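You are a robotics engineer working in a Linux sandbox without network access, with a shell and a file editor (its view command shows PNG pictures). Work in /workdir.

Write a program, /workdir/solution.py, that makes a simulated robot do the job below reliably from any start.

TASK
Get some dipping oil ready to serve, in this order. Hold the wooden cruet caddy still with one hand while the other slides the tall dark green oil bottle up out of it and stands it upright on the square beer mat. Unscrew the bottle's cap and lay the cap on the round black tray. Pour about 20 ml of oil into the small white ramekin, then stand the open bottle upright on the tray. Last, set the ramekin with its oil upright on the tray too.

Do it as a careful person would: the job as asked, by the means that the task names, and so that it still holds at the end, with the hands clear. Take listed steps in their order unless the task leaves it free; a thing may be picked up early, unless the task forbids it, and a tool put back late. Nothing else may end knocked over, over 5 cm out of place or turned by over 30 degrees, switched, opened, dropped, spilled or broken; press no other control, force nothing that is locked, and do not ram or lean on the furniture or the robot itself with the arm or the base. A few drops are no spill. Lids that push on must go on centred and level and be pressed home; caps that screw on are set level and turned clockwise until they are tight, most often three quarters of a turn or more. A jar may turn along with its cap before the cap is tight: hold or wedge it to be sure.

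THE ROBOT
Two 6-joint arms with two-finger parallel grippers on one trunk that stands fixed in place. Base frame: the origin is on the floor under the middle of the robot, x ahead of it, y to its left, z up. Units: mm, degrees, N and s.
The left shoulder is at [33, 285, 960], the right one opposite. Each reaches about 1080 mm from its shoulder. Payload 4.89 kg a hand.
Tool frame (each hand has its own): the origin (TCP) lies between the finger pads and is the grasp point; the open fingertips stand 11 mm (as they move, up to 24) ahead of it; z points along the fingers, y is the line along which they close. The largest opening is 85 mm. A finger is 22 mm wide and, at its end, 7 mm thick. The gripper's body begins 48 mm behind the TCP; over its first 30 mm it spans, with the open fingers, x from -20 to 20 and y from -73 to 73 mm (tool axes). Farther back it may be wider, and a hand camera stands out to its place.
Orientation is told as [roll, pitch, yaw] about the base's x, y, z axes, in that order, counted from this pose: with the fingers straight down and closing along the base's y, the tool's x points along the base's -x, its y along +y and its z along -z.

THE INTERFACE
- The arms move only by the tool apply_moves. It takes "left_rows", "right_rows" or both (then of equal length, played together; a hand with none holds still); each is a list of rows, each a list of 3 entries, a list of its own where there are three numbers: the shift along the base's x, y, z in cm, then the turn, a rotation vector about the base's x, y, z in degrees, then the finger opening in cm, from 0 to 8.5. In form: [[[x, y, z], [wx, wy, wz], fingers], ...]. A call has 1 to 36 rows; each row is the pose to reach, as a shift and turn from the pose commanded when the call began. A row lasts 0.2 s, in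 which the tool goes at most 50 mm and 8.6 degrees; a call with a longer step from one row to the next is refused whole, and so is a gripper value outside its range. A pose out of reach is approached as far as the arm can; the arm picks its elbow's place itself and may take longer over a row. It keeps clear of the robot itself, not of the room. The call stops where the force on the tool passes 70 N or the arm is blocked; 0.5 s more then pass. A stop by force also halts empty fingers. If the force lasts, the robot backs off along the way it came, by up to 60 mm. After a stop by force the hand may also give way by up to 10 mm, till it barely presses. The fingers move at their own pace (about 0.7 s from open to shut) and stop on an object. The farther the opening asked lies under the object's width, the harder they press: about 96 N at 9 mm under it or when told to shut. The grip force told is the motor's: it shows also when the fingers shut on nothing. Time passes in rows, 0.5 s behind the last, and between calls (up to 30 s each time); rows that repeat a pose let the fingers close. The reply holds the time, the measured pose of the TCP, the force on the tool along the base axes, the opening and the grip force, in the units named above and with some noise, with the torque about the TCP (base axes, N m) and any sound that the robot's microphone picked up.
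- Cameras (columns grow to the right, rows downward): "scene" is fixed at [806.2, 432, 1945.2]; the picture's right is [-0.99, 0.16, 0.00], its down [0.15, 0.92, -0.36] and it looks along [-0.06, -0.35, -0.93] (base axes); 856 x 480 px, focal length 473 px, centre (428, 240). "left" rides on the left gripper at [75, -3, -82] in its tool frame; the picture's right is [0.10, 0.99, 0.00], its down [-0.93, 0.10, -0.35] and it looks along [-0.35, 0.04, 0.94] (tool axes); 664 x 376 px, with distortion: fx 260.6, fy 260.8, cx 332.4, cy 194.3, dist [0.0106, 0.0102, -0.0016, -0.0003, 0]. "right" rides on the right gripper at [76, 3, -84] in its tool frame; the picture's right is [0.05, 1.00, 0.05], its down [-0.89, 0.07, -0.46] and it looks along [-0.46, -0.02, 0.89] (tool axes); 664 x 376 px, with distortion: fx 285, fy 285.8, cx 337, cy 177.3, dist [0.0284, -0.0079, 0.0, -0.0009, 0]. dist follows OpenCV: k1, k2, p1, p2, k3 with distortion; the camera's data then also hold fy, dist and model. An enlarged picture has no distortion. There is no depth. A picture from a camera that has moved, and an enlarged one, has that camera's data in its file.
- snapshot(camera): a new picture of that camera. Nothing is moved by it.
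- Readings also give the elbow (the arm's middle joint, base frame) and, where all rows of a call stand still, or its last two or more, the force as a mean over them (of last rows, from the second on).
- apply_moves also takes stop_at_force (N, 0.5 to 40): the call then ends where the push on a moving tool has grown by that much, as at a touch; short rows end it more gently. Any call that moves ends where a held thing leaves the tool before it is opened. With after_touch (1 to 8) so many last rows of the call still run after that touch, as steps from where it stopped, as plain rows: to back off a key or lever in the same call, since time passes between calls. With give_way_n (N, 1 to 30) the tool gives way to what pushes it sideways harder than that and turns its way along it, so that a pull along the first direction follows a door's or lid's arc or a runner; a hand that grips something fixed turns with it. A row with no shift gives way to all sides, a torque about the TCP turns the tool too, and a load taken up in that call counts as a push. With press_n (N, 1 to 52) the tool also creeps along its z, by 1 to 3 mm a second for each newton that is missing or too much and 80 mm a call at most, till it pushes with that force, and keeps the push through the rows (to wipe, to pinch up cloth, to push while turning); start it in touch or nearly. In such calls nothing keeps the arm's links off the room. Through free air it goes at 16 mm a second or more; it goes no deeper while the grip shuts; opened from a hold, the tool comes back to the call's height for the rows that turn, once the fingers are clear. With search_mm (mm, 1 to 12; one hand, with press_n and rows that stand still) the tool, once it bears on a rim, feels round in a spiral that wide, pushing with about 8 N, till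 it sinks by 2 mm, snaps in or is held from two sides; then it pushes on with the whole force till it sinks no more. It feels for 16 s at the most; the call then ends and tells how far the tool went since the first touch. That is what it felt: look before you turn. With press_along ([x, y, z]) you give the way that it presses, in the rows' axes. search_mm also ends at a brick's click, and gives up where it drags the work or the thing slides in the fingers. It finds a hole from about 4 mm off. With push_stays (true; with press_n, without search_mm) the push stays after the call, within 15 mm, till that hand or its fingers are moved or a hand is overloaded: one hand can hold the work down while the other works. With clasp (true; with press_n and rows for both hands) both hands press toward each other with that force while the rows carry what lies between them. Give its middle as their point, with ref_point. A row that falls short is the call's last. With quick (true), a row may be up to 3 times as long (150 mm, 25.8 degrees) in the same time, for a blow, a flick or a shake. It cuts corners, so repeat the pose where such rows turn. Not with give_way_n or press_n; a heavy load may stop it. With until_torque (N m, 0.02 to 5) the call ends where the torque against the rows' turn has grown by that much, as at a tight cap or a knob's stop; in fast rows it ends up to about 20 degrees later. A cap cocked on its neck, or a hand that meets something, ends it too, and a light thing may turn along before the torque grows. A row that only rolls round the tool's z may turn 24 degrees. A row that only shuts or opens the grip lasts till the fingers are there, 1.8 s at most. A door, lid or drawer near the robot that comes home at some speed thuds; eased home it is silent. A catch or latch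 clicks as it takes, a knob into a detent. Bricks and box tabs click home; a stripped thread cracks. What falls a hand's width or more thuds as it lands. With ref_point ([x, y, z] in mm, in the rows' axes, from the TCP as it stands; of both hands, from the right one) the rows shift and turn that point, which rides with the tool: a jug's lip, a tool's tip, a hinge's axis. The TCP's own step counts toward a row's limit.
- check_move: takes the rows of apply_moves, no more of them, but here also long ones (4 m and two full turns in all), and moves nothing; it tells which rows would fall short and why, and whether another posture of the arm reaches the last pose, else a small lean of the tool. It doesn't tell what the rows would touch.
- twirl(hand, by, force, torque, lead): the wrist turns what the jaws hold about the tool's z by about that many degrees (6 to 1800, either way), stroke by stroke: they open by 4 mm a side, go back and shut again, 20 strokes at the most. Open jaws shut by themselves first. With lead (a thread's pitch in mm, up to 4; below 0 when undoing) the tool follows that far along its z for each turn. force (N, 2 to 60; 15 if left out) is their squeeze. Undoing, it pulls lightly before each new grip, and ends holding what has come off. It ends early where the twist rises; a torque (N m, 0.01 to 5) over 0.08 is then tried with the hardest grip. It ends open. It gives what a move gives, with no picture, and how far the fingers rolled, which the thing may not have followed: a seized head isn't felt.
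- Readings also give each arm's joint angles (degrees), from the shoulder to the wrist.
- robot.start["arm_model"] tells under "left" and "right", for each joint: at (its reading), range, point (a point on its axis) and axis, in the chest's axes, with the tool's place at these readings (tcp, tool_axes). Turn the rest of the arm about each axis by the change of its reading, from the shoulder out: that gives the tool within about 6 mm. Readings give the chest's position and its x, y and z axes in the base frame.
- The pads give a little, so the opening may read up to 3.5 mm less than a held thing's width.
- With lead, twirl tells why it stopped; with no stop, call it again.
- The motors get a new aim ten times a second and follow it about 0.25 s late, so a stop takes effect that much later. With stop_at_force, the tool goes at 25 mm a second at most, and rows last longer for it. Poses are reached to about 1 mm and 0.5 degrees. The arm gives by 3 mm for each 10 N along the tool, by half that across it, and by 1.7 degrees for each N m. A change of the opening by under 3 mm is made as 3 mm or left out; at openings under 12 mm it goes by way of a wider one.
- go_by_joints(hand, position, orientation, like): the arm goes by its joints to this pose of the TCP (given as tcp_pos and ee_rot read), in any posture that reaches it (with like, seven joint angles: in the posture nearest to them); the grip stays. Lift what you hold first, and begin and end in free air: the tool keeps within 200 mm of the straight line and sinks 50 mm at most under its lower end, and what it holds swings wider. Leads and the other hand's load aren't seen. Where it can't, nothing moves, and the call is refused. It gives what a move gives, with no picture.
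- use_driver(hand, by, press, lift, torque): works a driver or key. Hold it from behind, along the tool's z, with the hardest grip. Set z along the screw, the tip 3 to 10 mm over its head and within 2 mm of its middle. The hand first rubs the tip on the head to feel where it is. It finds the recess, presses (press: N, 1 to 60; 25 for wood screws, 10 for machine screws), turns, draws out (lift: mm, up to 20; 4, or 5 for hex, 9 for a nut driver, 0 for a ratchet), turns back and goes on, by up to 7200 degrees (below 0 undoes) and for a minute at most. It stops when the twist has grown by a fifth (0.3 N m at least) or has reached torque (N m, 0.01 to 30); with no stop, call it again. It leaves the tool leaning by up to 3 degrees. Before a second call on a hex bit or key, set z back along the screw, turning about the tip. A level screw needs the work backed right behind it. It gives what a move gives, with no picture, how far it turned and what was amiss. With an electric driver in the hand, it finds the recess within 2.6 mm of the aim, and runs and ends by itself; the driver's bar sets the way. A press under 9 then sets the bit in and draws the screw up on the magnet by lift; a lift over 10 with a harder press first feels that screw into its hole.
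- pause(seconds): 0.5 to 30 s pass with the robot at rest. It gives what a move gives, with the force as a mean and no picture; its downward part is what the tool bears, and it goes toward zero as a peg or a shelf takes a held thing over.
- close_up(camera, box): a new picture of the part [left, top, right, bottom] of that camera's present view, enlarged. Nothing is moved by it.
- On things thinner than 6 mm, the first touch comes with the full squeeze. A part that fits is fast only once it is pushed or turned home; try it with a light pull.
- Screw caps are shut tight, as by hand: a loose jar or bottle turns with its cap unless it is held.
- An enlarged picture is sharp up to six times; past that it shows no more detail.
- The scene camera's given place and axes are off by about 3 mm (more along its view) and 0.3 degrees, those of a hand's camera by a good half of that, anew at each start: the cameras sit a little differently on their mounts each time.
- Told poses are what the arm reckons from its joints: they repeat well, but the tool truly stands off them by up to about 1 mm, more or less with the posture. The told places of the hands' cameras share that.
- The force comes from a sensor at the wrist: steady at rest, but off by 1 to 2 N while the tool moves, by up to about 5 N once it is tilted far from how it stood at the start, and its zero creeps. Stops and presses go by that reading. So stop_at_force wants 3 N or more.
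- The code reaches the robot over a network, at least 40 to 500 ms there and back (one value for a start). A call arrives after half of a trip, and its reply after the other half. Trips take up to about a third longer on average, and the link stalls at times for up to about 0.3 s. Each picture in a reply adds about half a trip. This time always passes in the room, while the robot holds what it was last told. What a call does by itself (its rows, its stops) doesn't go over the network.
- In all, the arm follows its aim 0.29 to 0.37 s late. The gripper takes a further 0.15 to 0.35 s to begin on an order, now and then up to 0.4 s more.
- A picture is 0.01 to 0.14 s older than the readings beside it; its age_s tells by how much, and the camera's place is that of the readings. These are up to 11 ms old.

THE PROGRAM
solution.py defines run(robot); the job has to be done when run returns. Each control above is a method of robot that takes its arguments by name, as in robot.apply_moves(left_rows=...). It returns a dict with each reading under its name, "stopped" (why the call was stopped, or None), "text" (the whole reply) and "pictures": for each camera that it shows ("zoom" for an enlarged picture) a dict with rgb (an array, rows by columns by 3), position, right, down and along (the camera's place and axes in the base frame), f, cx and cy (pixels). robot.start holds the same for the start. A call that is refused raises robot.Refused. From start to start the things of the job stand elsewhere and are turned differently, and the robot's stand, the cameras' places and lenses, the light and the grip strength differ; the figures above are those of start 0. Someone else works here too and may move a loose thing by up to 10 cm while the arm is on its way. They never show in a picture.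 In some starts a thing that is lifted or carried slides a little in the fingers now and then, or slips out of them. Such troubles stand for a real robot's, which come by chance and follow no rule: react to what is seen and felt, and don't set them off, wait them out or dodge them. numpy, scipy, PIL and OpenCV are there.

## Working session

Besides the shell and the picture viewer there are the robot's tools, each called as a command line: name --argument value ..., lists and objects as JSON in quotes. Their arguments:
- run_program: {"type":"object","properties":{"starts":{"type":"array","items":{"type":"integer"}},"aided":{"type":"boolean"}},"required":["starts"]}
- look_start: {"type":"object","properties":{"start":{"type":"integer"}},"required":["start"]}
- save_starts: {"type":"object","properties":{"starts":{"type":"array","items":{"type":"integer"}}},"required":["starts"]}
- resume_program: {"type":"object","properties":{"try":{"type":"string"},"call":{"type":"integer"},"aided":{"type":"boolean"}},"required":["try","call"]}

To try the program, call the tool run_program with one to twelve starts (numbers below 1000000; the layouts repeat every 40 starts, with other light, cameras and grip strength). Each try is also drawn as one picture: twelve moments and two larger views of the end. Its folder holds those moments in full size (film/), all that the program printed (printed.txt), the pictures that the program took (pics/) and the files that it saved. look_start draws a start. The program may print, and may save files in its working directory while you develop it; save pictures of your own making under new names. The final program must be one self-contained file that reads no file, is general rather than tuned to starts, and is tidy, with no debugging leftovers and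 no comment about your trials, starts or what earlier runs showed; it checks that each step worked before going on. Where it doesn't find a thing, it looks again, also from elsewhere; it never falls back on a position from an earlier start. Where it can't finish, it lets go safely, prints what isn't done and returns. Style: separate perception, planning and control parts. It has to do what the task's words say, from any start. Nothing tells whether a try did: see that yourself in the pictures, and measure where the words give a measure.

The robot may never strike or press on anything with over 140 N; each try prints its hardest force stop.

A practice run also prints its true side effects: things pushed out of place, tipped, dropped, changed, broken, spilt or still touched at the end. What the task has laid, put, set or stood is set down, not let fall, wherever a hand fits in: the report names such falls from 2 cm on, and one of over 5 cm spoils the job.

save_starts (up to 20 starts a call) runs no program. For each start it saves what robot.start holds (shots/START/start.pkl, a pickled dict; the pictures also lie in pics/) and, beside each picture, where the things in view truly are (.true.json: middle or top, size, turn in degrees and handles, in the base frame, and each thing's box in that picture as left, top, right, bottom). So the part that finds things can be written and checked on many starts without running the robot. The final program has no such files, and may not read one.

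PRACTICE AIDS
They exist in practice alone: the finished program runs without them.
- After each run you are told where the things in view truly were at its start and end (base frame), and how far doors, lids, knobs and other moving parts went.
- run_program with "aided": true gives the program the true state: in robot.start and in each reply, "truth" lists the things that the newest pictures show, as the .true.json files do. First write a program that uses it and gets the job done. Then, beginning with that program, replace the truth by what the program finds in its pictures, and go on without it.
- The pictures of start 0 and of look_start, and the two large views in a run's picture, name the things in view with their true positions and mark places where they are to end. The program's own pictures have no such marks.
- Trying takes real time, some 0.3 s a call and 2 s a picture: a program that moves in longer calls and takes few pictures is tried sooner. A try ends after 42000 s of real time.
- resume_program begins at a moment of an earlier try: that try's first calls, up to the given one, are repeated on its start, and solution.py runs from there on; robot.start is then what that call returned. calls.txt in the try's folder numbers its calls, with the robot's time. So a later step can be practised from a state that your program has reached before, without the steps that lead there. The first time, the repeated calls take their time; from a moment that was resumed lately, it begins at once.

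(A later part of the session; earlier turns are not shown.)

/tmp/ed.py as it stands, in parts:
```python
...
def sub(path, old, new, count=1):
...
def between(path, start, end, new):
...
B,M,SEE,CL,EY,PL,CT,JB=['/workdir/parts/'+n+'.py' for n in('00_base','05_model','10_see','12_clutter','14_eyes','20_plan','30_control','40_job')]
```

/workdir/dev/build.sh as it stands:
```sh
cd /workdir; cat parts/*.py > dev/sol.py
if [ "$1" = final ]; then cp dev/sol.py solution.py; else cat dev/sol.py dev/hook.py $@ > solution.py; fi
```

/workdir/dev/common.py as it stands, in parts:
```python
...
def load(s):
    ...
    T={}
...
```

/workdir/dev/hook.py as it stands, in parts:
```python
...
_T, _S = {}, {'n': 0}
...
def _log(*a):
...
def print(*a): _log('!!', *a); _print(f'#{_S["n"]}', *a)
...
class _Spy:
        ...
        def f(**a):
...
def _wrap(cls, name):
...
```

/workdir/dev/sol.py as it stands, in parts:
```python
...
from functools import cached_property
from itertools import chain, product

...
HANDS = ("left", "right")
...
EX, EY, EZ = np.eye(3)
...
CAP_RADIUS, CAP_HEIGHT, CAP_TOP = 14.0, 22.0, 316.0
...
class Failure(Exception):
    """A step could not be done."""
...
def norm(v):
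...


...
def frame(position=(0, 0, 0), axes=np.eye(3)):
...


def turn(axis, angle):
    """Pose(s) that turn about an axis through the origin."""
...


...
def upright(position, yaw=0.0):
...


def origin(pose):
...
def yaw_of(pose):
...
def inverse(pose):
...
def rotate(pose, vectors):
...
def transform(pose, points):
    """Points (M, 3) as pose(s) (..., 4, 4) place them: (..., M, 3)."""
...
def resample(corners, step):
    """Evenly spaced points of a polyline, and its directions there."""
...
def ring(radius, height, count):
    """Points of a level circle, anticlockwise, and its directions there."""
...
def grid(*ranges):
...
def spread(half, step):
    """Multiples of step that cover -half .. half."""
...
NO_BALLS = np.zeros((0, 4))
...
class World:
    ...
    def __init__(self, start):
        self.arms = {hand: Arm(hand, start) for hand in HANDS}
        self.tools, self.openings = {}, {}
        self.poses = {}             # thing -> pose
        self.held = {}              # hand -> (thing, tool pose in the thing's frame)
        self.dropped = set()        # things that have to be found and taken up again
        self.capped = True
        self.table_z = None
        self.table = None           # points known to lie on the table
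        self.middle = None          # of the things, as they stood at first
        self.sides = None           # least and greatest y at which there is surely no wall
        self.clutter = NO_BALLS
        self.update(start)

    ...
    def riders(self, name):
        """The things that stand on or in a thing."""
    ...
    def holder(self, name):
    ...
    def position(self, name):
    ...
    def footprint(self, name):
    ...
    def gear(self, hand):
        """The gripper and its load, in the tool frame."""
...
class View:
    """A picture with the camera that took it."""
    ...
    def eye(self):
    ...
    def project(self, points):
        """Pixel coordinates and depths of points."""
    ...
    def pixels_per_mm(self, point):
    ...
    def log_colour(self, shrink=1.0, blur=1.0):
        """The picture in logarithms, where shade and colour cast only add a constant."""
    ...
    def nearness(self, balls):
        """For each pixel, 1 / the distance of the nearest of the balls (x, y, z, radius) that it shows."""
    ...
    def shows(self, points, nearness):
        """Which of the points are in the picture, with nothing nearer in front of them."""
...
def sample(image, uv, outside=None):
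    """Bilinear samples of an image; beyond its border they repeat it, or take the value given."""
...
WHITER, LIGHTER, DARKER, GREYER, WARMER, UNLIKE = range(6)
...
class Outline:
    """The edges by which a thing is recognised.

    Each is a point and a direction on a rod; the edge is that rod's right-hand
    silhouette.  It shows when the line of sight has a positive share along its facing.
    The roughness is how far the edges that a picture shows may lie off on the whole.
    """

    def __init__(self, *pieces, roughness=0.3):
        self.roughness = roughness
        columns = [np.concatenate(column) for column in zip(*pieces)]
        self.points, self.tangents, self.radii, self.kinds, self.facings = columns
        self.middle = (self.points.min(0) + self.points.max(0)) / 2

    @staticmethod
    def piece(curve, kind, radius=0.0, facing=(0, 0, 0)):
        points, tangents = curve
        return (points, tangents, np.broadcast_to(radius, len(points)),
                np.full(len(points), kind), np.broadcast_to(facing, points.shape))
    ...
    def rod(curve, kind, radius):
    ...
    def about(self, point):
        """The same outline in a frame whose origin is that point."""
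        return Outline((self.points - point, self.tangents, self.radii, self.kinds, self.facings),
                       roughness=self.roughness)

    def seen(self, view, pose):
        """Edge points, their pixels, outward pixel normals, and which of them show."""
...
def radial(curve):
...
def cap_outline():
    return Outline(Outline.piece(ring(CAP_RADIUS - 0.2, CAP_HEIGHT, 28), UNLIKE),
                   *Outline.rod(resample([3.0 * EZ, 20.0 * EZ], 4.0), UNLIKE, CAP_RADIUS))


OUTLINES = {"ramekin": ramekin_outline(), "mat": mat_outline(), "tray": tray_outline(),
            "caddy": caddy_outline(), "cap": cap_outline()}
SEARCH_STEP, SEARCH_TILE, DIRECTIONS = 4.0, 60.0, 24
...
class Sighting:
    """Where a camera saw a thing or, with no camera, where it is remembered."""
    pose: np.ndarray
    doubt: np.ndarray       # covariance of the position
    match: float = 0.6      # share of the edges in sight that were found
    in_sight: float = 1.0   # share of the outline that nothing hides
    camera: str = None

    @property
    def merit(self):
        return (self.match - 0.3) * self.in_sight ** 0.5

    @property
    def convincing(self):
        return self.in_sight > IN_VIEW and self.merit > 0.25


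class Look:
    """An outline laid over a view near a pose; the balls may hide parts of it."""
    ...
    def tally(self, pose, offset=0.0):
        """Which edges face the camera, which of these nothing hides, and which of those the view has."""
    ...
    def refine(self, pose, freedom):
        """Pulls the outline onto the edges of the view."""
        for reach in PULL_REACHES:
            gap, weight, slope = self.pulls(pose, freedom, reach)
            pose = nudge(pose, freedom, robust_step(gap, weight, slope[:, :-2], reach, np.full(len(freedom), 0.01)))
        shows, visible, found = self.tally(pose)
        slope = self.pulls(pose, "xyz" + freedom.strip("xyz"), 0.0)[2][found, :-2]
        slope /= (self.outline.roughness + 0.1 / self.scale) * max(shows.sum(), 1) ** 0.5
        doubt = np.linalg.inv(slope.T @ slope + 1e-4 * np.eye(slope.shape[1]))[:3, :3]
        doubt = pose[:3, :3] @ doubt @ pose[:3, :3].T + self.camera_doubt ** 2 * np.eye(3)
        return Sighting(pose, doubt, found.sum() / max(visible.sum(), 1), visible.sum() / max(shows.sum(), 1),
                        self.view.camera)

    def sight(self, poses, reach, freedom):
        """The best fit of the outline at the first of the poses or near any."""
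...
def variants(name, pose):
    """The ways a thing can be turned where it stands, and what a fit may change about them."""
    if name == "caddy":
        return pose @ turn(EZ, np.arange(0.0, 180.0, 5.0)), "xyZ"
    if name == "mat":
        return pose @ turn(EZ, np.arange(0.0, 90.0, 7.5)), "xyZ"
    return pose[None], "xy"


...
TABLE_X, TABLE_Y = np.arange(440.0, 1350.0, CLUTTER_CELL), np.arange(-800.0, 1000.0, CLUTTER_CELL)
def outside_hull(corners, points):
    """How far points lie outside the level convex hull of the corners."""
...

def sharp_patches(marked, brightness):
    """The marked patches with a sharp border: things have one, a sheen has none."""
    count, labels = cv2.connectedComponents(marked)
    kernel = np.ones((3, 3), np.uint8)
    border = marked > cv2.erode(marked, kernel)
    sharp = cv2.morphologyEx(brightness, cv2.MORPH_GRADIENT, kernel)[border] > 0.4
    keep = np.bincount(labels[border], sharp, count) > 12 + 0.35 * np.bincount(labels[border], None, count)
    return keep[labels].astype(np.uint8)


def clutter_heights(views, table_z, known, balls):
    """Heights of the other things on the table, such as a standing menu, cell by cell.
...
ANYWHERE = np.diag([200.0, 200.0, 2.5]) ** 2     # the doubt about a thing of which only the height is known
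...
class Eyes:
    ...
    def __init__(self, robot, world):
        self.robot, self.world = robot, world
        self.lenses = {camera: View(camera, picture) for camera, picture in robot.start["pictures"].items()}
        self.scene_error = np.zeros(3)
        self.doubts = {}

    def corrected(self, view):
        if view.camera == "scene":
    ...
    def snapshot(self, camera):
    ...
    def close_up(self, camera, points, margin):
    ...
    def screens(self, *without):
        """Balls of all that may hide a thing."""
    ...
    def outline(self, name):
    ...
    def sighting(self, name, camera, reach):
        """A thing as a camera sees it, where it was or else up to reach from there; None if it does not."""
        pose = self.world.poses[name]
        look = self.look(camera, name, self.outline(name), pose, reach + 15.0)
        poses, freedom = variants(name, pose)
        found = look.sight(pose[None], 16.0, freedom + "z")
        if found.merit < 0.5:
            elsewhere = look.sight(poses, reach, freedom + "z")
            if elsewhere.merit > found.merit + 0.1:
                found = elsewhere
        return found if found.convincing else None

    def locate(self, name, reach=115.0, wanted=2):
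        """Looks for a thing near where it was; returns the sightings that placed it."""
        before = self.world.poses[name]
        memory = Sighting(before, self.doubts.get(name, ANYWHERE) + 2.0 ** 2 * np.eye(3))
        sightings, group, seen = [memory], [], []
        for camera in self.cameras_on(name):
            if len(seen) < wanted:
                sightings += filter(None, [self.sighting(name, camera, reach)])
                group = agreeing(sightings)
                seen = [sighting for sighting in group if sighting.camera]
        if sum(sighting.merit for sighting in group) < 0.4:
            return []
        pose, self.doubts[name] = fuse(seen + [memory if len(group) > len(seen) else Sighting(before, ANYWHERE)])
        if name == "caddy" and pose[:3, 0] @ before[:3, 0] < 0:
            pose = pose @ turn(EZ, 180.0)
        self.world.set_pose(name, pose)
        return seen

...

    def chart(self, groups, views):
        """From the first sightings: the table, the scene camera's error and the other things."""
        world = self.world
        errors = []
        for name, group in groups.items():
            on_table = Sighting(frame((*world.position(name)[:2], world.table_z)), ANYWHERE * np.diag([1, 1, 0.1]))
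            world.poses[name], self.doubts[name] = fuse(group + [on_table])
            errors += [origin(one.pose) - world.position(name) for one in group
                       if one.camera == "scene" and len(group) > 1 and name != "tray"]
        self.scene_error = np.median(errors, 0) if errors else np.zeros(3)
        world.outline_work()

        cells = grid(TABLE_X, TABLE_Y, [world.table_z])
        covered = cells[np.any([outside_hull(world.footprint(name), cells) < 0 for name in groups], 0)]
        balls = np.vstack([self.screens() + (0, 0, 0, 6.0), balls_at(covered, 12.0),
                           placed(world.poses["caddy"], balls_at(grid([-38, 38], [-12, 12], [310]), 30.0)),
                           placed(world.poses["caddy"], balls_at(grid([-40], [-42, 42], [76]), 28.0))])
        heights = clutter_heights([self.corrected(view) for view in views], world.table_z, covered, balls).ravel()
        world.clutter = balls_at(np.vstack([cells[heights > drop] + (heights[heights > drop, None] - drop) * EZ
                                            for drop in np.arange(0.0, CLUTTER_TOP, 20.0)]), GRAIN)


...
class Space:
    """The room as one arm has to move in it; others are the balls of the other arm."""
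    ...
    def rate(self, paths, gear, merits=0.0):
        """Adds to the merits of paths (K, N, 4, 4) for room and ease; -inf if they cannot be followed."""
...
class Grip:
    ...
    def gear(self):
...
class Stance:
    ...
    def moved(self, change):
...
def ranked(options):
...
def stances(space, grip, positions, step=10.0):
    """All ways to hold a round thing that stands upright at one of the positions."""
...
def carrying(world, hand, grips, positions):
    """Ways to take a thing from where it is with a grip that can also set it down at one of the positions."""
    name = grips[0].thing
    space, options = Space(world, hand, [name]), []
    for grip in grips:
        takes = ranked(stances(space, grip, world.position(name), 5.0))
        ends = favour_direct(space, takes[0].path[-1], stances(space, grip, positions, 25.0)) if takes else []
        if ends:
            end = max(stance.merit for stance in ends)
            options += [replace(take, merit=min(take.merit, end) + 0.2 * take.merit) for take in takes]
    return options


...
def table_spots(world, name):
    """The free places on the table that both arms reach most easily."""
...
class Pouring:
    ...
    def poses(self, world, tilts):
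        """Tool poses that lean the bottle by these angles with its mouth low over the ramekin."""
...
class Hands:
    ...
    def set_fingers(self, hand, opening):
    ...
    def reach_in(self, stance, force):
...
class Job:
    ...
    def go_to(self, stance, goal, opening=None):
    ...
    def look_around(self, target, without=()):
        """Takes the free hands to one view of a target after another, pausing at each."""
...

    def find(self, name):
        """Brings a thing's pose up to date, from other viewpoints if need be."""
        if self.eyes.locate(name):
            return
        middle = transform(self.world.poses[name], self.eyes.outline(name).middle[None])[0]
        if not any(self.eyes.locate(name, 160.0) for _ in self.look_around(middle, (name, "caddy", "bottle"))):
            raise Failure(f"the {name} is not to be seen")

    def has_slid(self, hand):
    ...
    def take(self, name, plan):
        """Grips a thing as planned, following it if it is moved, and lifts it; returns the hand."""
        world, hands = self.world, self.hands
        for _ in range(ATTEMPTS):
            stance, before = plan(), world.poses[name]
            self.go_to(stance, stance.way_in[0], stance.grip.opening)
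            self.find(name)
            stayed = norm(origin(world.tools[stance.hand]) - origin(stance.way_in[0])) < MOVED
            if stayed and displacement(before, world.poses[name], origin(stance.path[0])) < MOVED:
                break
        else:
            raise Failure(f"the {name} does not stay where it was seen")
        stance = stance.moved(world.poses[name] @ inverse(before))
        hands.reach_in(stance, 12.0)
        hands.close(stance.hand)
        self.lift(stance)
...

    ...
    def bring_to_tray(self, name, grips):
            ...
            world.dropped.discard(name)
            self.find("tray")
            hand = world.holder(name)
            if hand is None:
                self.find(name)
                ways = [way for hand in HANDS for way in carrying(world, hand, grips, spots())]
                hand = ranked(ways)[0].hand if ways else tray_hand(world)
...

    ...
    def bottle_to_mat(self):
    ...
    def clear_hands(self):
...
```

View /tmp/a.png

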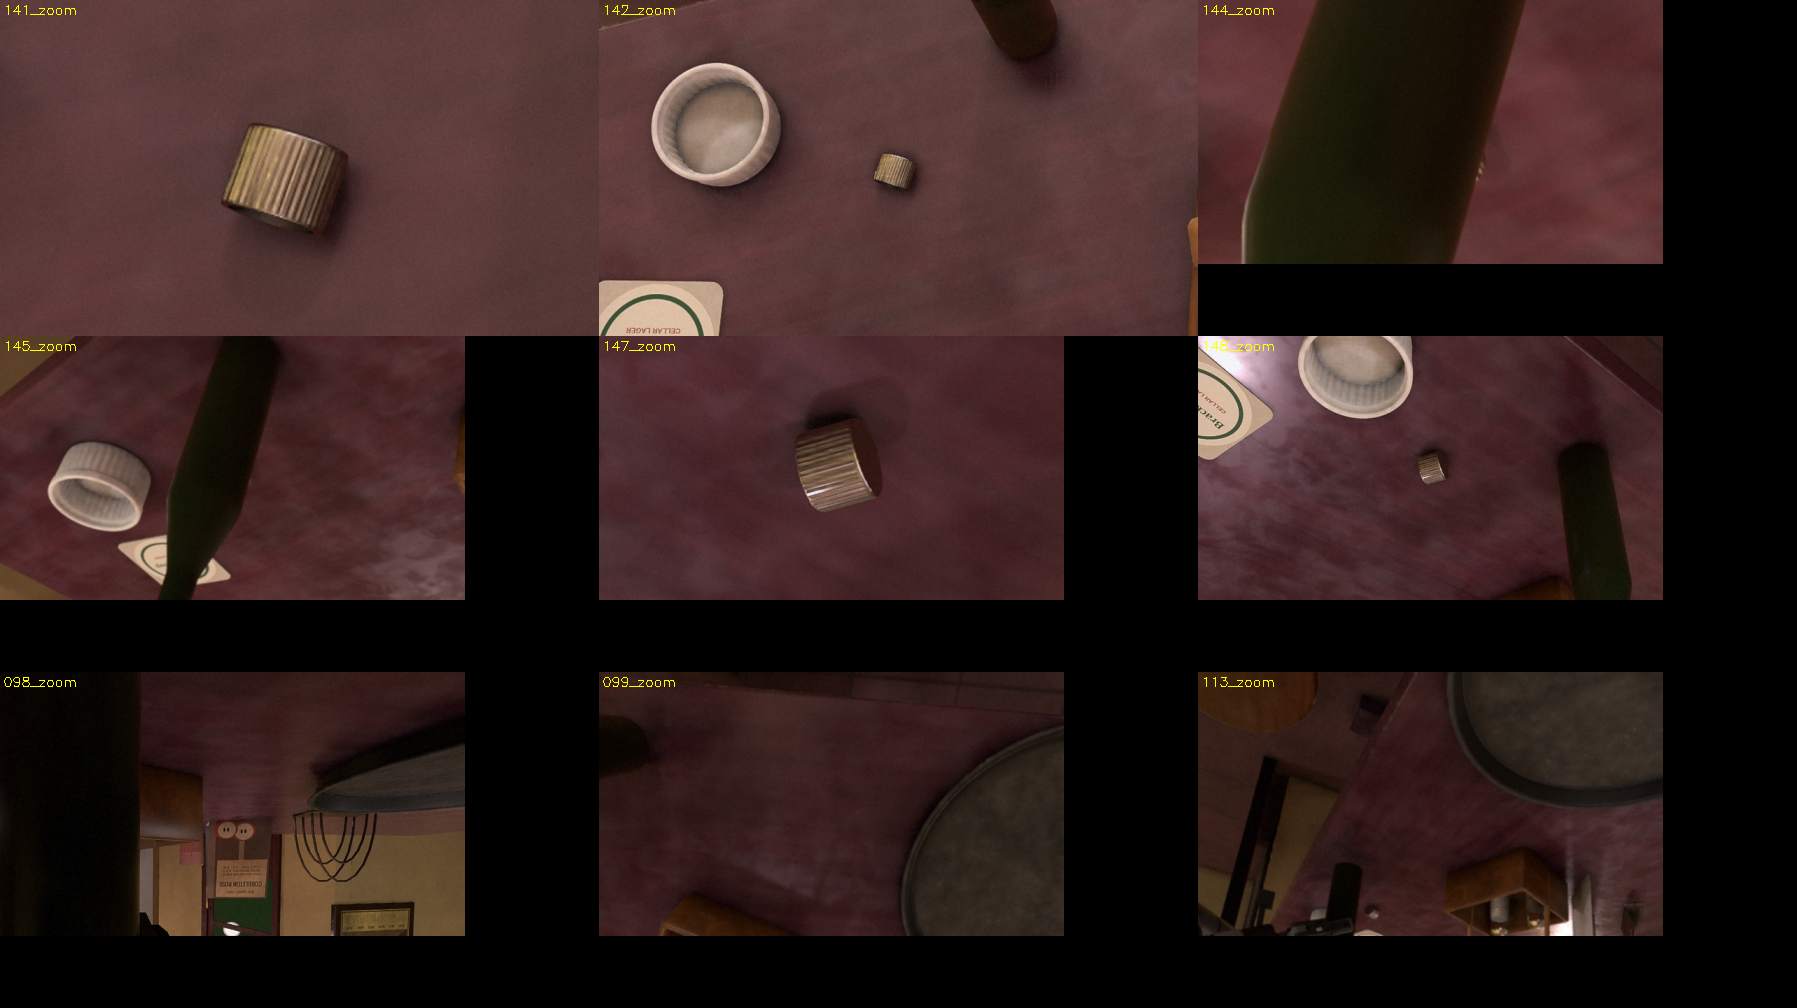

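```bash
cd /workdir; cat dev/ed.py; cat > /tmp/e.py <<'E'
import sys; sys.path.insert(0,'dev')
from ed import *
sub(SEE,'''    The roughness is how far the edges that a picture shows may lie off on the whole.
    """

    def __init__(self, *pieces, roughness=0.3):
        self.roughness = roughness
''','''    The roughness is how far the edges that a picture shows may lie off on the whole;
    the chance is the share of them that mere grain may seem to have.
    """

    def __init__(self, *pieces, roughness=0.3, chance=0.3):
        self.roughness, self.chance = roughness, chance
''')
sub(SEE,'''        return Outline((self.points - point, self.tangents, self.radii, self.kinds, self.facings),
                       roughness=self.roughness)
''','''        return Outline((self.points - point, self.tangents, self.radii, self.kinds, self.facings),
                       roughness=self.roughness, chance=self.chance)
''')
sub(SEE,'''                   *Outline.rod(resample([3.0 * EZ, 20.0 * EZ], 4.0), UNLIKE, CAP_RADIUS))

''','''                   *Outline.rod(resample([3.0 * EZ, 20.0 * EZ], 4.0), UNLIKE, CAP_RADIUS), chance=0.52)


def lying_cap_outline():
    """The cap on its side, with its axis along x."""
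    pieces = Outline.rod(resample(np.array([-9.0 * EX, 9.0 * EX]) + CAP_RADIUS * EZ, 2.5), UNLIKE, CAP_RADIUS)
    points, tangents = ring(CAP_RADIUS - 0.2, CAP_HEIGHT / 2, 24)
    for side in (1, -1):
        end = frame(CAP_RADIUS * EZ) @ turn(EY, 90.0 * side)
        rim, outward = (transform(end, points), rotate(end, tangents)), rotate(end, radial((points,)))
        pieces.append(Outline.piece(rim, UNLIKE, facing=-outward))
    return Outline(*pieces, chance=0.52)

''')
sub(SEE,'''"cap": cap_outline()}''','''"cap": cap_outline(), "lying cap": lying_cap_outline()}''')
sub(SEE,'''    camera: str = None

    @property
    def merit(self):
        return (self.match - 0.3) *''','''    camera: str = None
    chance: float = 0.3

    @property
    def merit(self):
        return (self.match - self.chance) *''')
sub(SEE,'''                        self.view.camera)''','''                        self.view.camera, self.outline.chance)''')
sub(SEE,'''    if name == "caddy":
        return pose @''','''    if name in ("caddy", "lying cap"):
        return pose @''')
sub(CL,'''def sharp_patches(''','''def bright_specks(view, height, radius, balls):
    """Places at a height where a picture shows a small thing that is lighter than all around it."""
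    points, green = grid(TABLE_X, TABLE_Y, [height]), view.log_colour()[..., 1]
    inner, outer = (sample(green, view.project(points[:, None] + ring(share * radius, 0, 16)[0])[0]) for share in (0.4, 2.2))
    contrast = (inner.mean(-1) - np.percentile(outer, 88, -1)) * view.shows(points, view.nearness(balls))
    while contrast.max() > 0.2:
        yield points[contrast.argmax()]
        contrast[norm(points - points[contrast.argmax()]) < 3 * radius] = 0.0


def sharp_patches(''')
E
python /tmp/e.py; sh dev/build.sh; cat > dev/t17.py <<'E'
import sys,pickle; sys.path.insert(0,'dev')
from sol import *
np.set_printoptions(precision=1,suppress=True,linewidth=200)
P=pickle.load(open('runs/018_start99/caps.pkl','rb'))
from itertools import islice
ims=[]
for cam,p in P:
    v=View(cam,p)
    if 'dist' in p or abs(p['f']-473)<60:
        print(cam,[tuple(q[:2]) for q in islice(bright_specks(v,754+14,14,NO_BALLS),12)]); continue
    for n in ('cap','lying cap'):
        pose=frame((790,-80,754)); L=Look(v,OUTLINES[n],pose,NO_BALLS); poses,fr=variants(n,pose)
        s=L.sight(poses,30 if L.scale>3 else 115,fr+'z'); print('  ',cam,n,round(L.scale,1),origin(s.pose),round(yaw_of(s.pose)),round(s.match,2),s.in_sight)
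        im=v.rgb[...,::-1].copy(); _,uv,_,sh=OUTLINES[n].seen(v,s.pose); f=L.tally(s.pose)[2]
        c=uv.mean(0); k=6/L.scale; im=cv2.warpAffine(im,np.array([[k,0,150-k*c[0]],[0,k,150-k*c[1]]]),(300,300))
        for u,ff in zip(uv[sh],f[sh]): cv2.circle(im,tuple(int(x) for x in (u-c)*k+150),2,(0,255,0) if ff else (0,0,255),-1)
        ims.append(im)
cv2.imwrite('/tmp/a.png',np.vstack([np.hstack(ims[0::2]),np.hstack(ims[1::2])]))
E
python dev/t17.py | sed 's/np.float64//g'
```

```text
import re
def sub(path, old, new, count=1):
    s=open(path).read()
    assert s.count(old)>=1, (path, old[:60])
    assert count!=1 or s.count(old)==1, ('many', old[:60])
    open(path,'w').write(s.replace(old,new))
def between(path, start, end, new):
    s=open(path).read();a=s.index(start);b=s.index(end,a) if end else len(s)
    open(path,'w').write(s[:a]+new+s[b:])
B,M,SEE,CL,EY,PL,CT,JB=['/workdir/parts/'+n+'.py' for n in('00_base','05_model','10_see','12_clutter','14_eyes','20_plan','30_control','40_job')]
   scene cap 0.4 [664.9  32.3 795.6] 0 0.64 1.0
   scene lying cap 0.4 [796.1 -89.3 751.4] 70 0.5 1.0
   scene cap 5.4 [786.6 -95.4 716.3] 0 0.5 1.0
   scene lying cap 5.4 [797.6 -87.5 754.2] 63 0.45 1.0
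   scene cap 1.8 [793.6 -83.2 747.7] 0 0.69 1.0
   scene lying cap 1.8 [795.  -90.8 745.7] 64 0.71 1.0
left [((1088.0), (200.0)), ((1064.0), (104.0)), ((920.0), (-240.0)), ((1112.0), (640.0)), ((544.0), (-464.0)), ((552.0), (-528.0)), ((1008.0), (136.0)), ((560.0), (-584.0)), ((528.0), (-360.0)), ((536.0), (-408.0)), ((1072.0), (-496.0)), ((568.0), (-640.0))]
   left cap 4.2 [ 810.5 -102.2  755. ] 0 0.22 1.0
   left lying cap 4.2 [ 815.8 -104.8  753.1] 36 0.32 1.0
   left cap 1.5 [ 922.8 -242.9  747.6] 0 0.53 1.0
   left lying cap 1.5 [ 810.6 -231.8  736.5] 129 0.63 1.0
right [((800.0), (-80.0)), ((1048.0), (248.0)), ((1072.0), (336.0)), ((992.0), (520.0)), ((1000.0), (216.0)), ((1032.0), (488.0))]
   right cap 4.1 [806.6 -75.1 732.1] 0 0.64 1.0
   right lying cap 4.1 [793.9 -83.7 749.3] 153 0.87 1.0
   right cap 1.4 [790.7 -85.4 750.9] 0 0.69 1.0
   right lying cap 1.4 [807.3 -72.5 731.4] -26 0.84 1.0
```

View /tmp/a.png

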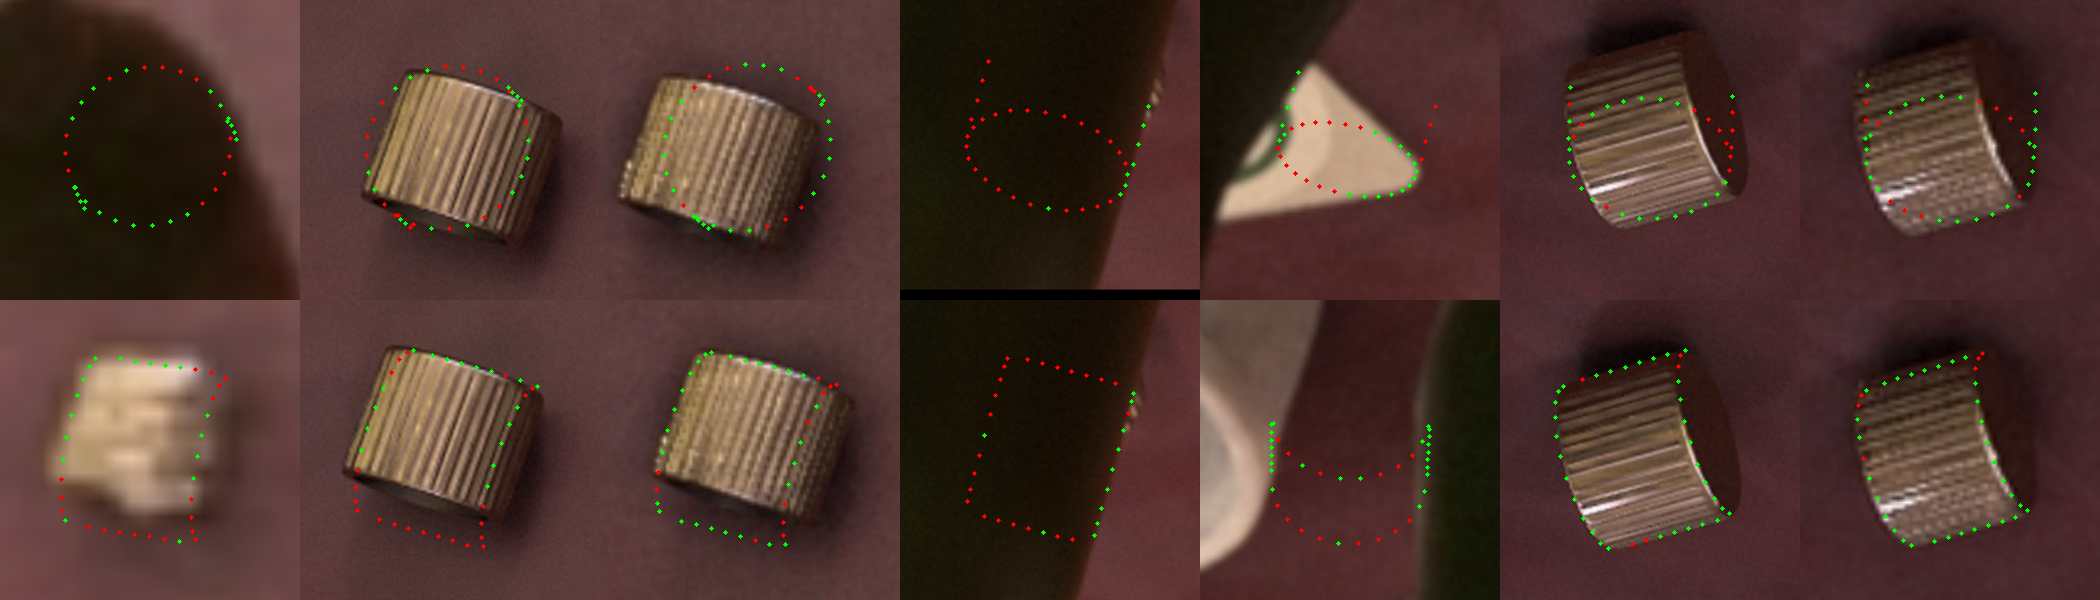

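```bash
cd /workdir; cat > /tmp/e.py <<'E'
import sys; sys.path.insert(0,'dev')
from ed import *
between(SEE,'def lying_cap_outline','OUTLINES = ','')
sub(SEE,''', "lying cap": lying_cap_outline()}''','}')
sub(SEE,'name in ("caddy", "lying cap")','name == "caddy"')
between(CL,'def bright_specks','def sharp_patches','''def speck_contrast(view, feet):
    """How much a patch of the cap's size, at each of these places, differs from an even ground around it."""
    colour = view.log_colour(blur=max(0.7, view.pixels_per_mm(feet.mean(0))))
    inner, outer = (sample(colour, view.project(feet[:, None] + circle)[0])
                    for circle in (np.vstack([ring(3.0, 20.0, 4)[0], ring(9.0, 20.0, 10)[0]]), ring(32.0, 20.0, 16)[0]))
    ground = np.median(outer, 1, keepdims=True)
    return norm(np.maximum(inner - ground, 0.4 * (ground - inner))).mean(1) - np.percentile(norm(outer - ground), 75, 1)


def rib_direction(view, foot):
    """The azimuth of the cap's ribs in a picture; if it lies on its side, that is its axis."""
    steps = spread(9.0, 0.25)
    patch = sample(view.log_colour(blur=0.6)[..., 1], view.project(foot + grid(steps, steps, [20.0]))[0])
    along_x, along_y = np.gradient(patch.reshape(len(steps), -1))
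    return 90.0 + np.angle(np.sum((along_x + 1j * along_y) ** 2), deg=True) / 2


''')
E
python /tmp/e.py; sh dev/build.sh; cat > dev/t17.py <<'E'
import sys,pickle; sys.path.insert(0,'dev')
from sol import *
np.set_printoptions(precision=2,suppress=True,linewidth=200)
P=pickle.load(open('runs/018_start99/caps.pkl','rb'))
for i,(cam,p) in enumerate(P):
    v=View(cam,p)
    feet=grid(TABLE_X,TABLE_Y,[754]) if i%3==0 else np.array([790,-80,754])+grid(*[spread([0,30,115][i%3],2)]*2,[0])
    c=speck_contrast(v,feet)*v.shows(feet,v.nearness(NO_BALLS)); out=[]
    for _ in range(5):
        q=feet[c.argmax()]; out.append(f'{q[:2]} {c.max():.2f} {rib_direction(v,q):.0f}'); c[norm(feet-q)<40]=0
    print(cam,i%3,*out,sep=' | ')
E
python dev/t17.py
```

```text
scene | 0 | [960. 160.] 1.12 59 | [1040.  328.] 1.07 126 | [1072.  272.] 0.86 126 | [984. 240.] 0.83 178 | [1120.  680.] 0.77 73
scene | 1 | [792. -90.] 0.71 150 | [818. -50.] 0.02 65 | [ 760. -110.] 0.00 50 | [ 760. -110.] 0.00 50 | [ 760. -110.] 0.00 50
scene | 2 | [792. -90.] 0.75 152 | [ 696. -190.] 0.11 45 | [ 754. -192.] 0.09 143 | [806.  32.] 0.07 19 | [902.   8.] 0.06 21
left | 0 | [1080.  200.] 1.21 173 | [ 536. -424.] 1.04 96 | [ 552. -512.] 1.03 100 | [ 544. -464.] 1.00 99 | [ 552. -552.] 0.95 98
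left | 1 | [820. -50.] -0.05 129 | [782. -62.] 0.00 127 | [760. -94.] 0.00 126 | [ 760. -110.] 0.00 125 | [ 760. -110.] 0.00 125
left | 2 | [ 696. -188.] 0.30 113 | [886.  20.] 0.12 130 | [860. -60.] 0.08 120 | [826. -38.] 0.06 122 | [ 904. -180.] 0.05 126
right | 0 | [1040.  248.] 1.10 33 | [792. -88.] 0.78 34 | [904. 296.] 0.58 64 | [1000.  208.] 0.50 46 | [1136.  616.] 0.49 74
right | 1 | [796. -86.] 0.91 152 | [ 764. -110.] 0.02 153 | [776. -50.] 0.01 41 | [ 760. -110.] 0.00 145 | [ 760. -110.] 0.00 145
right | 2 | [796. -86.] 0.94 158 | [ 780. -186.] 0.42 123 | [884.  -6.] 0.12 25 | [800.  30.] 0.11 41 | [ 678. -110.] 0.08 24
```

```bash
cd /workdir; cat > /tmp/e.py <<'E'
import sys; sys.path.insert(0,'dev')
from ed import *
sub(M,'''        self.capped = True
''','''        self.capped = True
        self.cap_tumbled = False    # it may then lie on its side, along its x
''')
sub(EY,'''        self.doubts = {}
''','''        self.doubts = {}
        self.old_specks = None      # what looked like a loose cap from the outset
''')
sub(EY,'''        pose = self.world.poses[name]
        look = self.look(camera, name, self.outline(name), pose, reach + 15.0)
''','''        if name == "cap" and self.world.cap_tumbled:
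            return self.speck(camera, reach)
        pose = self.world.poses[name]
        look = self.look(camera, name, self.outline(name), pose, reach + 15.0)
''')
sub(EY,'''    def locate(self''','''    def new_specks(self, view, feet):
        """The places at which a picture shows a small thing that was not there at first, the clearest first."""
        world = self.world
        feet = feet[view.shows(feet + 20.0 * EZ, view.nearness(self.screens("cap"))) & (self.old_specks.query(feet)[0] > 20.0)
                    & (outside_hull(world.table, feet) < 150.0) & (outside_hull(world.footprint("caddy"), feet) > 8.0)
                    & (outside_hull(world.footprint("ramekin"), feet) > 8.0)]
        contrast = speck_contrast(view, feet) if len(feet) else np.zeros(1)
        while contrast.max() > 0.4:
            foot = feet[contrast.argmax()]
            contrast[norm(feet - foot) < 3 * CAP_RADIUS] = 0.0
            yield np.r_[foot[:2], world.ground(foot)]

    def speck(self, camera, reach):
        """The sighting of a cap that has tumbled, whichever way it lies."""
        before = self.world.position("cap")
        view = self.close_up(camera, before[None], reach + 45.0)
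        for foot in self.new_specks(view, before + grid(spread(reach, 2.0), spread(reach, 2.0), [0.0])):
            doubt = (2.0 + 0.004 * norm(view.eye - foot)) ** 2 * np.eye(3)
            return Sighting(upright(foot, rib_direction(view, foot)), doubt, 0.75, camera=camera)
        return None

    def locate(self''')
sub(EY,'''    def chart(self''','''    def discover_cap(self, camera):
        """Searches a whole picture for a cap that has tumbled; two cameras have to confirm it."""
        world, before = self.world, self.world.poses["cap"]
        world.cap_tumbled = True
        for foot in islice(self.new_specks(self.snapshot(camera), grid(TABLE_X, TABLE_Y, [world.table_z])), 3):
            world.poses["cap"], self.doubts["cap"] = frame(foot), ANYWHERE
            if len(self.locate("cap", 16.0)) > 1:
                return True
        world.poses["cap"] = before
        return False

    def chart(self''')
sub(EY,'''        heights = clutter_heights([self.corrected(view) for view in views], world.table_z, covered, balls).ravel()
''','''        views = [self.corrected(view) for view in views]
        self.old_specks = cKDTree(cells[speck_contrast(views[0], cells) > 0.3])
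        heights = clutter_heights(views, world.table_z, covered, balls).ravel()
''')
sub(B,'import chain, product','import chain, islice, product')
sub(PL,'''        takes = ranked(stances(space, grip, world.position(name), 5.0))
''','''        takes = ranked(stances(space, grip, world.position(name), 5.0))
        if name == "cap" and world.cap_tumbled:
            takes = [take for take in takes if abs(take.path[0][:3, 1] @ world.poses["cap"][:3, 0]) < 0.1]
''')
sub(JB,'''        middle = transform(self.world.poses[name], self.eyes.outline(name).middle[None])[0]
        if not any(self.eyes.locate(name, 160.0) for _ in self.look_around(middle, (name, "caddy", "bottle"))):
            raise Failure(f"the {name} is not to be seen")
''','''        if name == "cap":
            finds = map(self.eyes.discover_cap, self.overviews())
        else:
            middle = transform(self.world.poses[name], self.eyes.outline(name).middle[None])[0]
            finds = (self.eyes.locate(name, 160.0) for _ in self.look_around(middle, (name, "caddy", "bottle")))
        if not any(finds):
            raise Failure(f"the {name} is not to be seen")
''')
sub(JB,'''    def find(self, name):''','''    def overviews(self):
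        """Frees both hands, with the bottle back on the mat, and gives one camera after another a view of the table."""
        if self.world.holder("bottle"):
            self.bottle_to_mat()
        self.clear_hands()
        yield from ("scene", *HANDS)
        for name in ("tray", "ramekin"):
            yield from self.look_around((self.world.position(name) + self.world.middle) / 2, list(self.world.poses))

    def find(self, name):''')
sub(JB,'''        stance = stance.moved(world.poses[name] @ inverse(before))
        hands.reach_in(stance, 12.0)''','''        now = world.poses[name] if name == "caddy" else frame(world.position(name), before[:3, :3])
        stance = stance.moved(now @ inverse(before))
        hands.reach_in(stance, 12.0)''')
sub(JB,'''            self.find("tray")
            hand = world.holder(name)
''','''            self.find("tray")
            for rider in world.riders("tray"):
                self.eyes.locate(rider)
            hand = world.holder(name)
''')
E
python /tmp/e.py; cat > dev/dropcap.py <<'E'

_D = {'n': 0, 'rng': None}
@_wrap(Job, 'put')
def _(f, self, hand, plan, support=None):
    H, W = self.hands, self.world
    if H.grips[hand].thing == 'cap' and support == 'tray' and _D['n'] < 3:
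        rng = _D['rng'] = _D['rng'] or np.random.default_rng(int(abs(W.position('mat')[1])))
        _D['n'] += 1
        st = plan(); goal = st.path[-1].copy()
        if _D['n'] == 1: goal[:3, 3] = table_spots(W, 'ramekin')[15] + (0, 0, 200)
        else: goal[:3, 3] = (goal[:3, 3] + W.position('tray')) / 2 + (0, 0, rng.uniform(60, 160))
        for k in range(20):
            g = goal @ turn(EY, rng.uniform(20, 50) * rng.choice([-1, 1]))
            if np.isfinite(Space(W, hand).rate(g[None, None], W.gear(hand))[0]): break
            goal[2, 3] += 8
        self.go_to(st, g); w = H.fingers[hand]; H.set_fingers(hand, 50.0); print('DROPPED at', origin(g)); H.set_fingers(hand, 15.0)
    return f(self, hand, plan, support)
@_wrap(Job, 'pour_oil')
def _(f, self): raise StopIteration
@_wrap(Eyes, 'new_specks')
def _(f, self, view, feet):
    for foot in f(self, view, feet):
        _log('    speck', view.camera, _S['n'], foot, speck_contrast(view, foot[None]).round(2).tolist(), round(rib_direction(view, foot)), _T.get('lid', {}).get('tilt')); yield foot
E
sh dev/build.sh dev/dropcap.py; python -c "import solution"; grep -n -B12 -A12 "fell short" runs/017_start29/log.txt | cut -c1-200
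```

```text
37-  slide r l#49 r#50 [-1.9  1.8 -0.4] -4.53 
38-  see mat l#51:1.00/1.00 s#52:1.00/0.56 2 [914.5 -28.3 747.3] err [ 1.5 -0.3  2.1] sd [2.1 2.4 2.1]
39-53 105.6 r put 1 [ 908.3  -24.  1025.5] F [-1.1 -1.4 -6.3] M [0.09, -0.17, 0.04] w 21.2   bottle off [2.8 0.2 1.3] tilt 0.1/0
40-54 109.5 r lower 33 [908.5 -24.2 988.6] F [-0.1 -1.2 -3.9] M [0.14, -0.17, -0.05] w 21.2 stopped in row 16 (right hand): the force on the tool changed by as much as was asked; the commanded pose no
41-55 111.0 r set_fingers 2 [908.5 -24.2 988.6] F [-0.1 -0.9 -1. ] M [0.06, -0.16, -0.09] w 46.8   
42-56 112.7 r release 5 [ 858.    11.2 1010.6] F [ 0.6 -1.3 -1.1] M [0.09, -0.14, -0.09] w 46.4   
43-57 114.4 l set_fingers 2 [771.4 402.4 922.6] F [1.5 1.3 4.6] M [0.0, 0.6, -0.14] w 33.8   
44-58 116.1 l release 5 [729.6 415.4 955.9] F [2.2 1.7 4.1] M [-0.03, 0.59, -0.2] w 33.8   
45-  see bottle r#59:0.89/0.64 l#60:0.89/0.79 2 [915.3 -28.2 748.2] err [ 3.3 -0.2  0.7] sd [2.2 2.1 2.3]
46-  see mat l#61:1.00/0.81 s#62:1.00/0.65 2 [914.7 -28.1 747.5] err [ 1.7 -0.1  2.3] sd [2.1 2.4 2.2]
47-== leave the caddy in its place
48-63 119.1 r travel 27 [ 828.1   20.4 1023.8] F [ 0.3 -1.3 -1.4] M [0.05, -0.18, -0.07] w 46.8  {'right hand out of reach, approached as far as the arm can': "row 3 (row 3: the arm would meet the rob
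49:!! Trying to leave the caddy in its place: the right hand did not arrive (it fell short)
50-== unscrew the cap
51-64 122.0 l travel 11 [ 499.3  512.9 1226.5] F [1.4 1.1 2.2] M [-0.08, 0.27, -0.09] w 33.8   
52-65 123.7 l set_fingers 2 [ 499.5  513.2 1226.5] F [1.5 1.2 1.9] M [-0.11, 0.27, -0.1] w 85.3   
53-66 125.6 r travel 6 [857.3  12.4 900.6] F [-0.2 -1.3 -0.8] M [0.11, -0.14, -0.04] w 46.8   
54-67 127.5 r set_fingers 2 [857.2  12.4 900.5] F [ 0.  -1.5 -0.8] M [0.12, -0.12, -0.02] w 85.3   
55-  see bottle r#68:0.96/0.69 1 [914.8 -27.8 747.7] err [2.8 0.2 0.2] sd [2.4 2.1 2.6]
56-69 131.6 r reach_in 16 [912.3 -26.4 870. ] F [-0.4 -1.1 -0.4] M [0.12, -0.11, -0.03] w 85.3   
57-70 134.2 r set_fingers 2 [912.5 -26.5 869.8] F [ 0.2 -0.6 -0.3] M [0.07, -0.13, -0.04] w 52.6   
58-71 135.7 r lift 4 [912.8 -26.  904.7] F [-0.3 -0.8 -6.5] M [0.06, -0.17, -0.1] w 52.6   bottle off [ 1.9 -0.5  0.9] tilt 0.4/0
59-  slide r r#72 l#73 [-1.8  6.   1. ] 7.33 
60-74 139.4 r travel 11 [661.   31.4 897.6] F [ 0.6 -2.  -7.9] M [0.22, -0.34, 0.11] w 52.6   bottle off [1.6 0.2 0.8] tilt 0.4/0
61-  slide r l#75 r#76 [ 1.5  1.1 -0.4] -1.21 
```

run_program --starts '[25,26,27,28]' --aided true

```text
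start 25: the program ran to its end; ended at 139 s after 90 calls; force stops 0; side effects: oil cruet is still touched; picture: runs/019_start25/film.png
truly, at the start (base frame, mm): cruet caddy middle [1026.0, -34.0, 933.0], turned -26.0 degrees; tall oil bottle middle [993.0, -22.0, 905.0], turned 152.0 degrees; beer mat middle [945.0, -404.0, 741.0], turned 21.0 degrees; round tray middle [881.0, 295.0, 752.0], turned 91.0 degrees; ramekin middle [863.0, -191.0, 763.0], turned -89.0 degrees
truly, at the end (base frame, mm): cruet caddy middle [1025.0, -36.0, 933.0], turned -25.0 degrees; tall oil bottle middle [759.0, 96.0, 928.0], turned 177.0 degrees; beer mat middle [945.0, -404.0, 741.0], turned 21.0 degrees; round tray middle [881.0, 295.0, 752.0], turned 91.0 degrees; ramekin middle [863.0, -191.0, 763.0], turned -89.0 degrees; lid middle [838.0, 282.0, 755.0], turned -3.0 degrees; menu right panel middle [1083.0, 208.0, 883.0], turned to 43.0 degrees (shut 172.0, open 0.0); pepper shaker middle [1078.0, -17.0, 792.0], turned -49.0 degrees; salt shaker middle [1045.0, -89.0, 792.0], turned -49.0 degrees; folding drinks menu middle [1126.0, 124.0, 883.0], turned 139.0 degrees; menu left panel middle [1170.0, 41.0, 883.0], turned to 41.0 degrees (shut 172.0, open 0.0); cider table card middle [1158.0, 471.0, 803.0], turned -112.0 degrees
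truly, parts that move: menu right panel turns from 172 (shut) to 0 (open) degrees: 43 at the start, 43 to 43 on the way, 43 at the end; menu left panel turns from 172 (shut) to 0 (open) degrees: 41 at the start, 41 to 41 on the way, 41 at the end
#72 Trying to lay the cap on the tray: the left hand did not arrive (it fell short)
#76 Trying to lay the cap on the tray: the cap slipped out of the left hand
#86 Trying to lay the cap on the tray: no way was found to take the cap

start 26: the program crashed; ended at 122 s after 72 calls; force stops 0; side effects: oil cruet is still touched; oil cruet/cap is still touched; picture: runs/019_start26/film.png
truly, at the start (base frame, mm): cruet caddy middle [959.0, 86.0, 946.0], turned 113.0 degrees; tall oil bottle middle [988.0, 52.0, 918.0], turned -7.0 degrees; beer mat middle [933.0, -133.0, 754.0], turned -90.0 degrees; round tray middle [811.0, 323.0, 766.0], turned 99.0 degrees; ramekin middle [720.0, -77.0, 776.0], turned 103.0 degrees
truly, at the end (base frame, mm): cruet caddy middle [958.0, 86.0, 946.0], turned 113.0 degrees; tall oil bottle middle [696.0, 128.0, 940.0], turned -67.0 degrees; beer mat middle [933.0, -133.0, 754.0], turned -90.0 degrees; round tray middle [811.0, 323.0, 766.0], turned 99.0 degrees; ramekin middle [720.0, -77.0, 776.0], turned 103.0 degrees; lid middle [697.0, 127.0, 1141.0], turned 112.0 degrees; pepper shaker middle [905.0, 107.0, 805.0], turned 89.0 degrees; salt shaker middle [979.0, 138.0, 805.0], turned 89.0 degrees; menu right panel middle [1093.0, 261.0, 899.0], turned to 43.0 degrees (shut 172.0, open 0.0)
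truly, parts that move: menu right panel turns from 172 (shut) to 0 (open) degrees: 43 at the start, 43 to 43 on the way, 43 at the end; menu left panel turns from 172 (shut) to 0 (open) degrees: 41 at the start, 41 to 41 on the way, 41 at the end
Traceback (most recent call last):
  File "solution.py", line 2271, in run
    try: _run(_Spy(robot))
         ~~~~^^^^^^^^^^^^^
  File "solution.py", line 2182, in run
    while steps and job.attempt(*steps[0]):
                    ~~~~~~~~~~~^^^^^^^^^^^
  File "solution.py", line 2219, in <lambda>
    f = getattr(cls, name); setattr(cls, name, lambda *a, **k: g(f, *a, **k))
                                                               ~^^^^^^^^^^^^
  File "solution.py", line 2267, in _
    _log('==', what); return f(self, what, *a, **k)
                             ~^^^^^^^^^^^^^^^^^^^^^
  File "solution.py", line 2165, in attempt
    step()
    ~~~~^^
  File "solution.py", line 2108, in cap_to_tray
    self.bring_to_tray("cap", [CAP_GRIP])
    ~~~~~~~~~~~~~~~~~~^^^^^^^^^^^^^^^^^^^
  File "solution.py", line 2022, in bring_to_tray
    self.put(hand, lambda: plan_tray_place(world, hand, hands.grips[hand]), "tray")
    ~~~~~~~~^^^^^^^^^^^^^^^^^^^^^^^^^^^^^^^^^^^^^^^^^^^^^^^^^^^^^^^^^^^^^^^^^^^^^^^
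  File "solution.py", line 2219, in <lambda>
    f = getattr(cls, name); setattr(cls, name, lambda *a, **k: g(f, *a, **k))
                                                               ~^^^^^^^^^^^^
  File "solution.py", line 2282, in _
    if _D['n'] == 1: goal[:3, 3] = table_spots(W, 'ramekin')[15] + (0, 0, 200)
                                   ~~~~~~~~~~~~~~~~~~~~~~~~~^^^^
IndexError: index 15 is out of bounds for axis 0 with size 10

start 27: the program ran to its end; ended at 179 s after 106 calls; force stops 0; side effects: oil cruet/cap on the floor; picture: runs/019_start27/film.png
truly, at the start (base frame, mm): cruet caddy middle [853.0, 12.0, 948.0], turned 176.0 degrees; tall oil bottle middle [898.0, 13.0, 919.0], turned 9.0 degrees; beer mat middle [846.0, -244.0, 756.0], turned -164.0 degrees; round tray middle [769.0, 506.0, 767.0], turned -174.0 degrees; ramekin middle [673.0, -249.0, 778.0], turned -137.0 degrees
truly, at the end (base frame, mm): cruet caddy middle [853.0, 13.0, 948.0], turned 176.0 degrees; tall oil bottle middle [844.0, -242.0, 913.0], turned 5.0 degrees; beer mat middle [846.0, -244.0, 756.0], turned -164.0 degrees; round tray middle [769.0, 506.0, 767.0], turned -174.0 degrees; ramekin middle [673.0, -249.0, 778.0], turned -137.0 degrees
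truly, parts that move: menu left panel turns from 172 (shut) to 0 (open) degrees: 41 at the start, 41 to 41 on the way, 41 at the end; menu right panel turns from 172 (shut) to 0 (open) degrees: 43 at the start, 43 to 43 on the way, 43 at the end
#71 Trying to lay the cap on the tray: the cap slipped out of the left hand
#73 Trying to lay the cap on the tray: the left hand did not arrive (it fell short)
#101 Trying to lay the cap on the tray: no way was found to take the cap
#106 Trying to lay the cap on the tray: no way was found to take the cap
#106 Not done: lay the cap on the tray; pour the oil; stand the bottle on the tray; set the ramekin on the tray

start 28: the program crashed; ended at 126 s after 71 calls; force stops 0; side effects: oil cruet is still touched; oil cruet/cap is still touched; picture: runs/019_start28/film.png
truly, at the start (base frame, mm): cruet caddy middle [798.0, -3.0, 948.0], turned -13.0 degrees; tall oil bottle middle [760.0, 19.0, 919.0], turned -103.0 degrees; beer mat middle [722.0, -206.0, 756.0], turned 108.0 degrees; round tray middle [771.0, 518.0, 767.0], turned -117.0 degrees; ramekin middle [690.0, 141.0, 778.0], turned 54.0 degrees; lid middle [760.0, 19.0, 1068.0], turned -103.0 degrees
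truly, at the end (base frame, mm): cruet caddy middle [798.0, -3.0, 948.0], turned -12.0 degrees; tall oil bottle middle [663.0, 31.0, 942.0], turned -93.0 degrees; beer mat middle [722.0, -206.0, 756.0], turned 108.0 degrees; round tray middle [771.0, 518.0, 767.0], turned -117.0 degrees; ramekin middle [690.0, 141.0, 778.0], turned 54.0 degrees; lid middle [662.0, 33.0, 1144.0], turned 82.0 degrees; pepper shaker middle [845.0, 27.0, 807.0], turned -36.0 degrees; salt shaker middle [828.0, -51.0, 807.0], turned -36.0 degrees
truly, parts that move: menu left panel turns from 172 (shut) to 0 (open) degrees: 41 at the start, 41 to 41 on the way, 41 at the end; menu right panel turns from 172 (shut) to 0 (open) degrees: 43 at the start, 43 to 43 on the way, 43 at the end
Traceback (most recent call last):
  File "solution.py", line 2271, in run
    try: _run(_Spy(robot))
         ~~~~^^^^^^^^^^^^^
  File "solution.py", line 2182, in run
    while steps and job.attempt(*steps[0]):
                    ~~~~~~~~~~~^^^^^^^^^^^
  File "solution.py", line 2219, in <lambda>
    f = getattr(cls, name); setattr(cls, name, lambda *a, **k: g(f, *a, **k))
                                                               ~^^^^^^^^^^^^
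  File "solution.py", line 2267, in _
    _log('==', what); return f(self, what, *a, **k)
                             ~^^^^^^^^^^^^^^^^^^^^^
  File "solution.py", line 2165, in attempt
    step()
    ~~~~^^
  File "solution.py", line 2108, in cap_to_tray
    self.bring_to_tray("cap", [CAP_GRIP])
    ~~~~~~~~~~~~~~~~~~^^^^^^^^^^^^^^^^^^^
  File "solution.py", line 2022, in bring_to_tray
    self.put(hand, lambda: plan_tray_place(world, hand, hands.grips[hand]), "tray")
    ~~~~~~~~^^^^^^^^^^^^^^^^^^^^^^^^^^^^^^^^^^^^^^^^^^^^^^^^^^^^^^^^^^^^^^^^^^^^^^^
  File "solution.py", line 2219, in <lambda>
    f = getattr(cls, name); setattr(cls, name, lambda *a, **k: g(f, *a, **k))
                                                               ~^^^^^^^^^^^^
  File "solution.py", line 2282, in _
    if _D['n'] == 1: goal[:3, 3] = table_spots(W, 'ramekin')[15] + (0, 0, 200)
                                   ~~~~~~~~~~~~~~~~~~~~~~~~~^^^^
IndexError: index 15 is out of bounds for axis 0 with size 13
```

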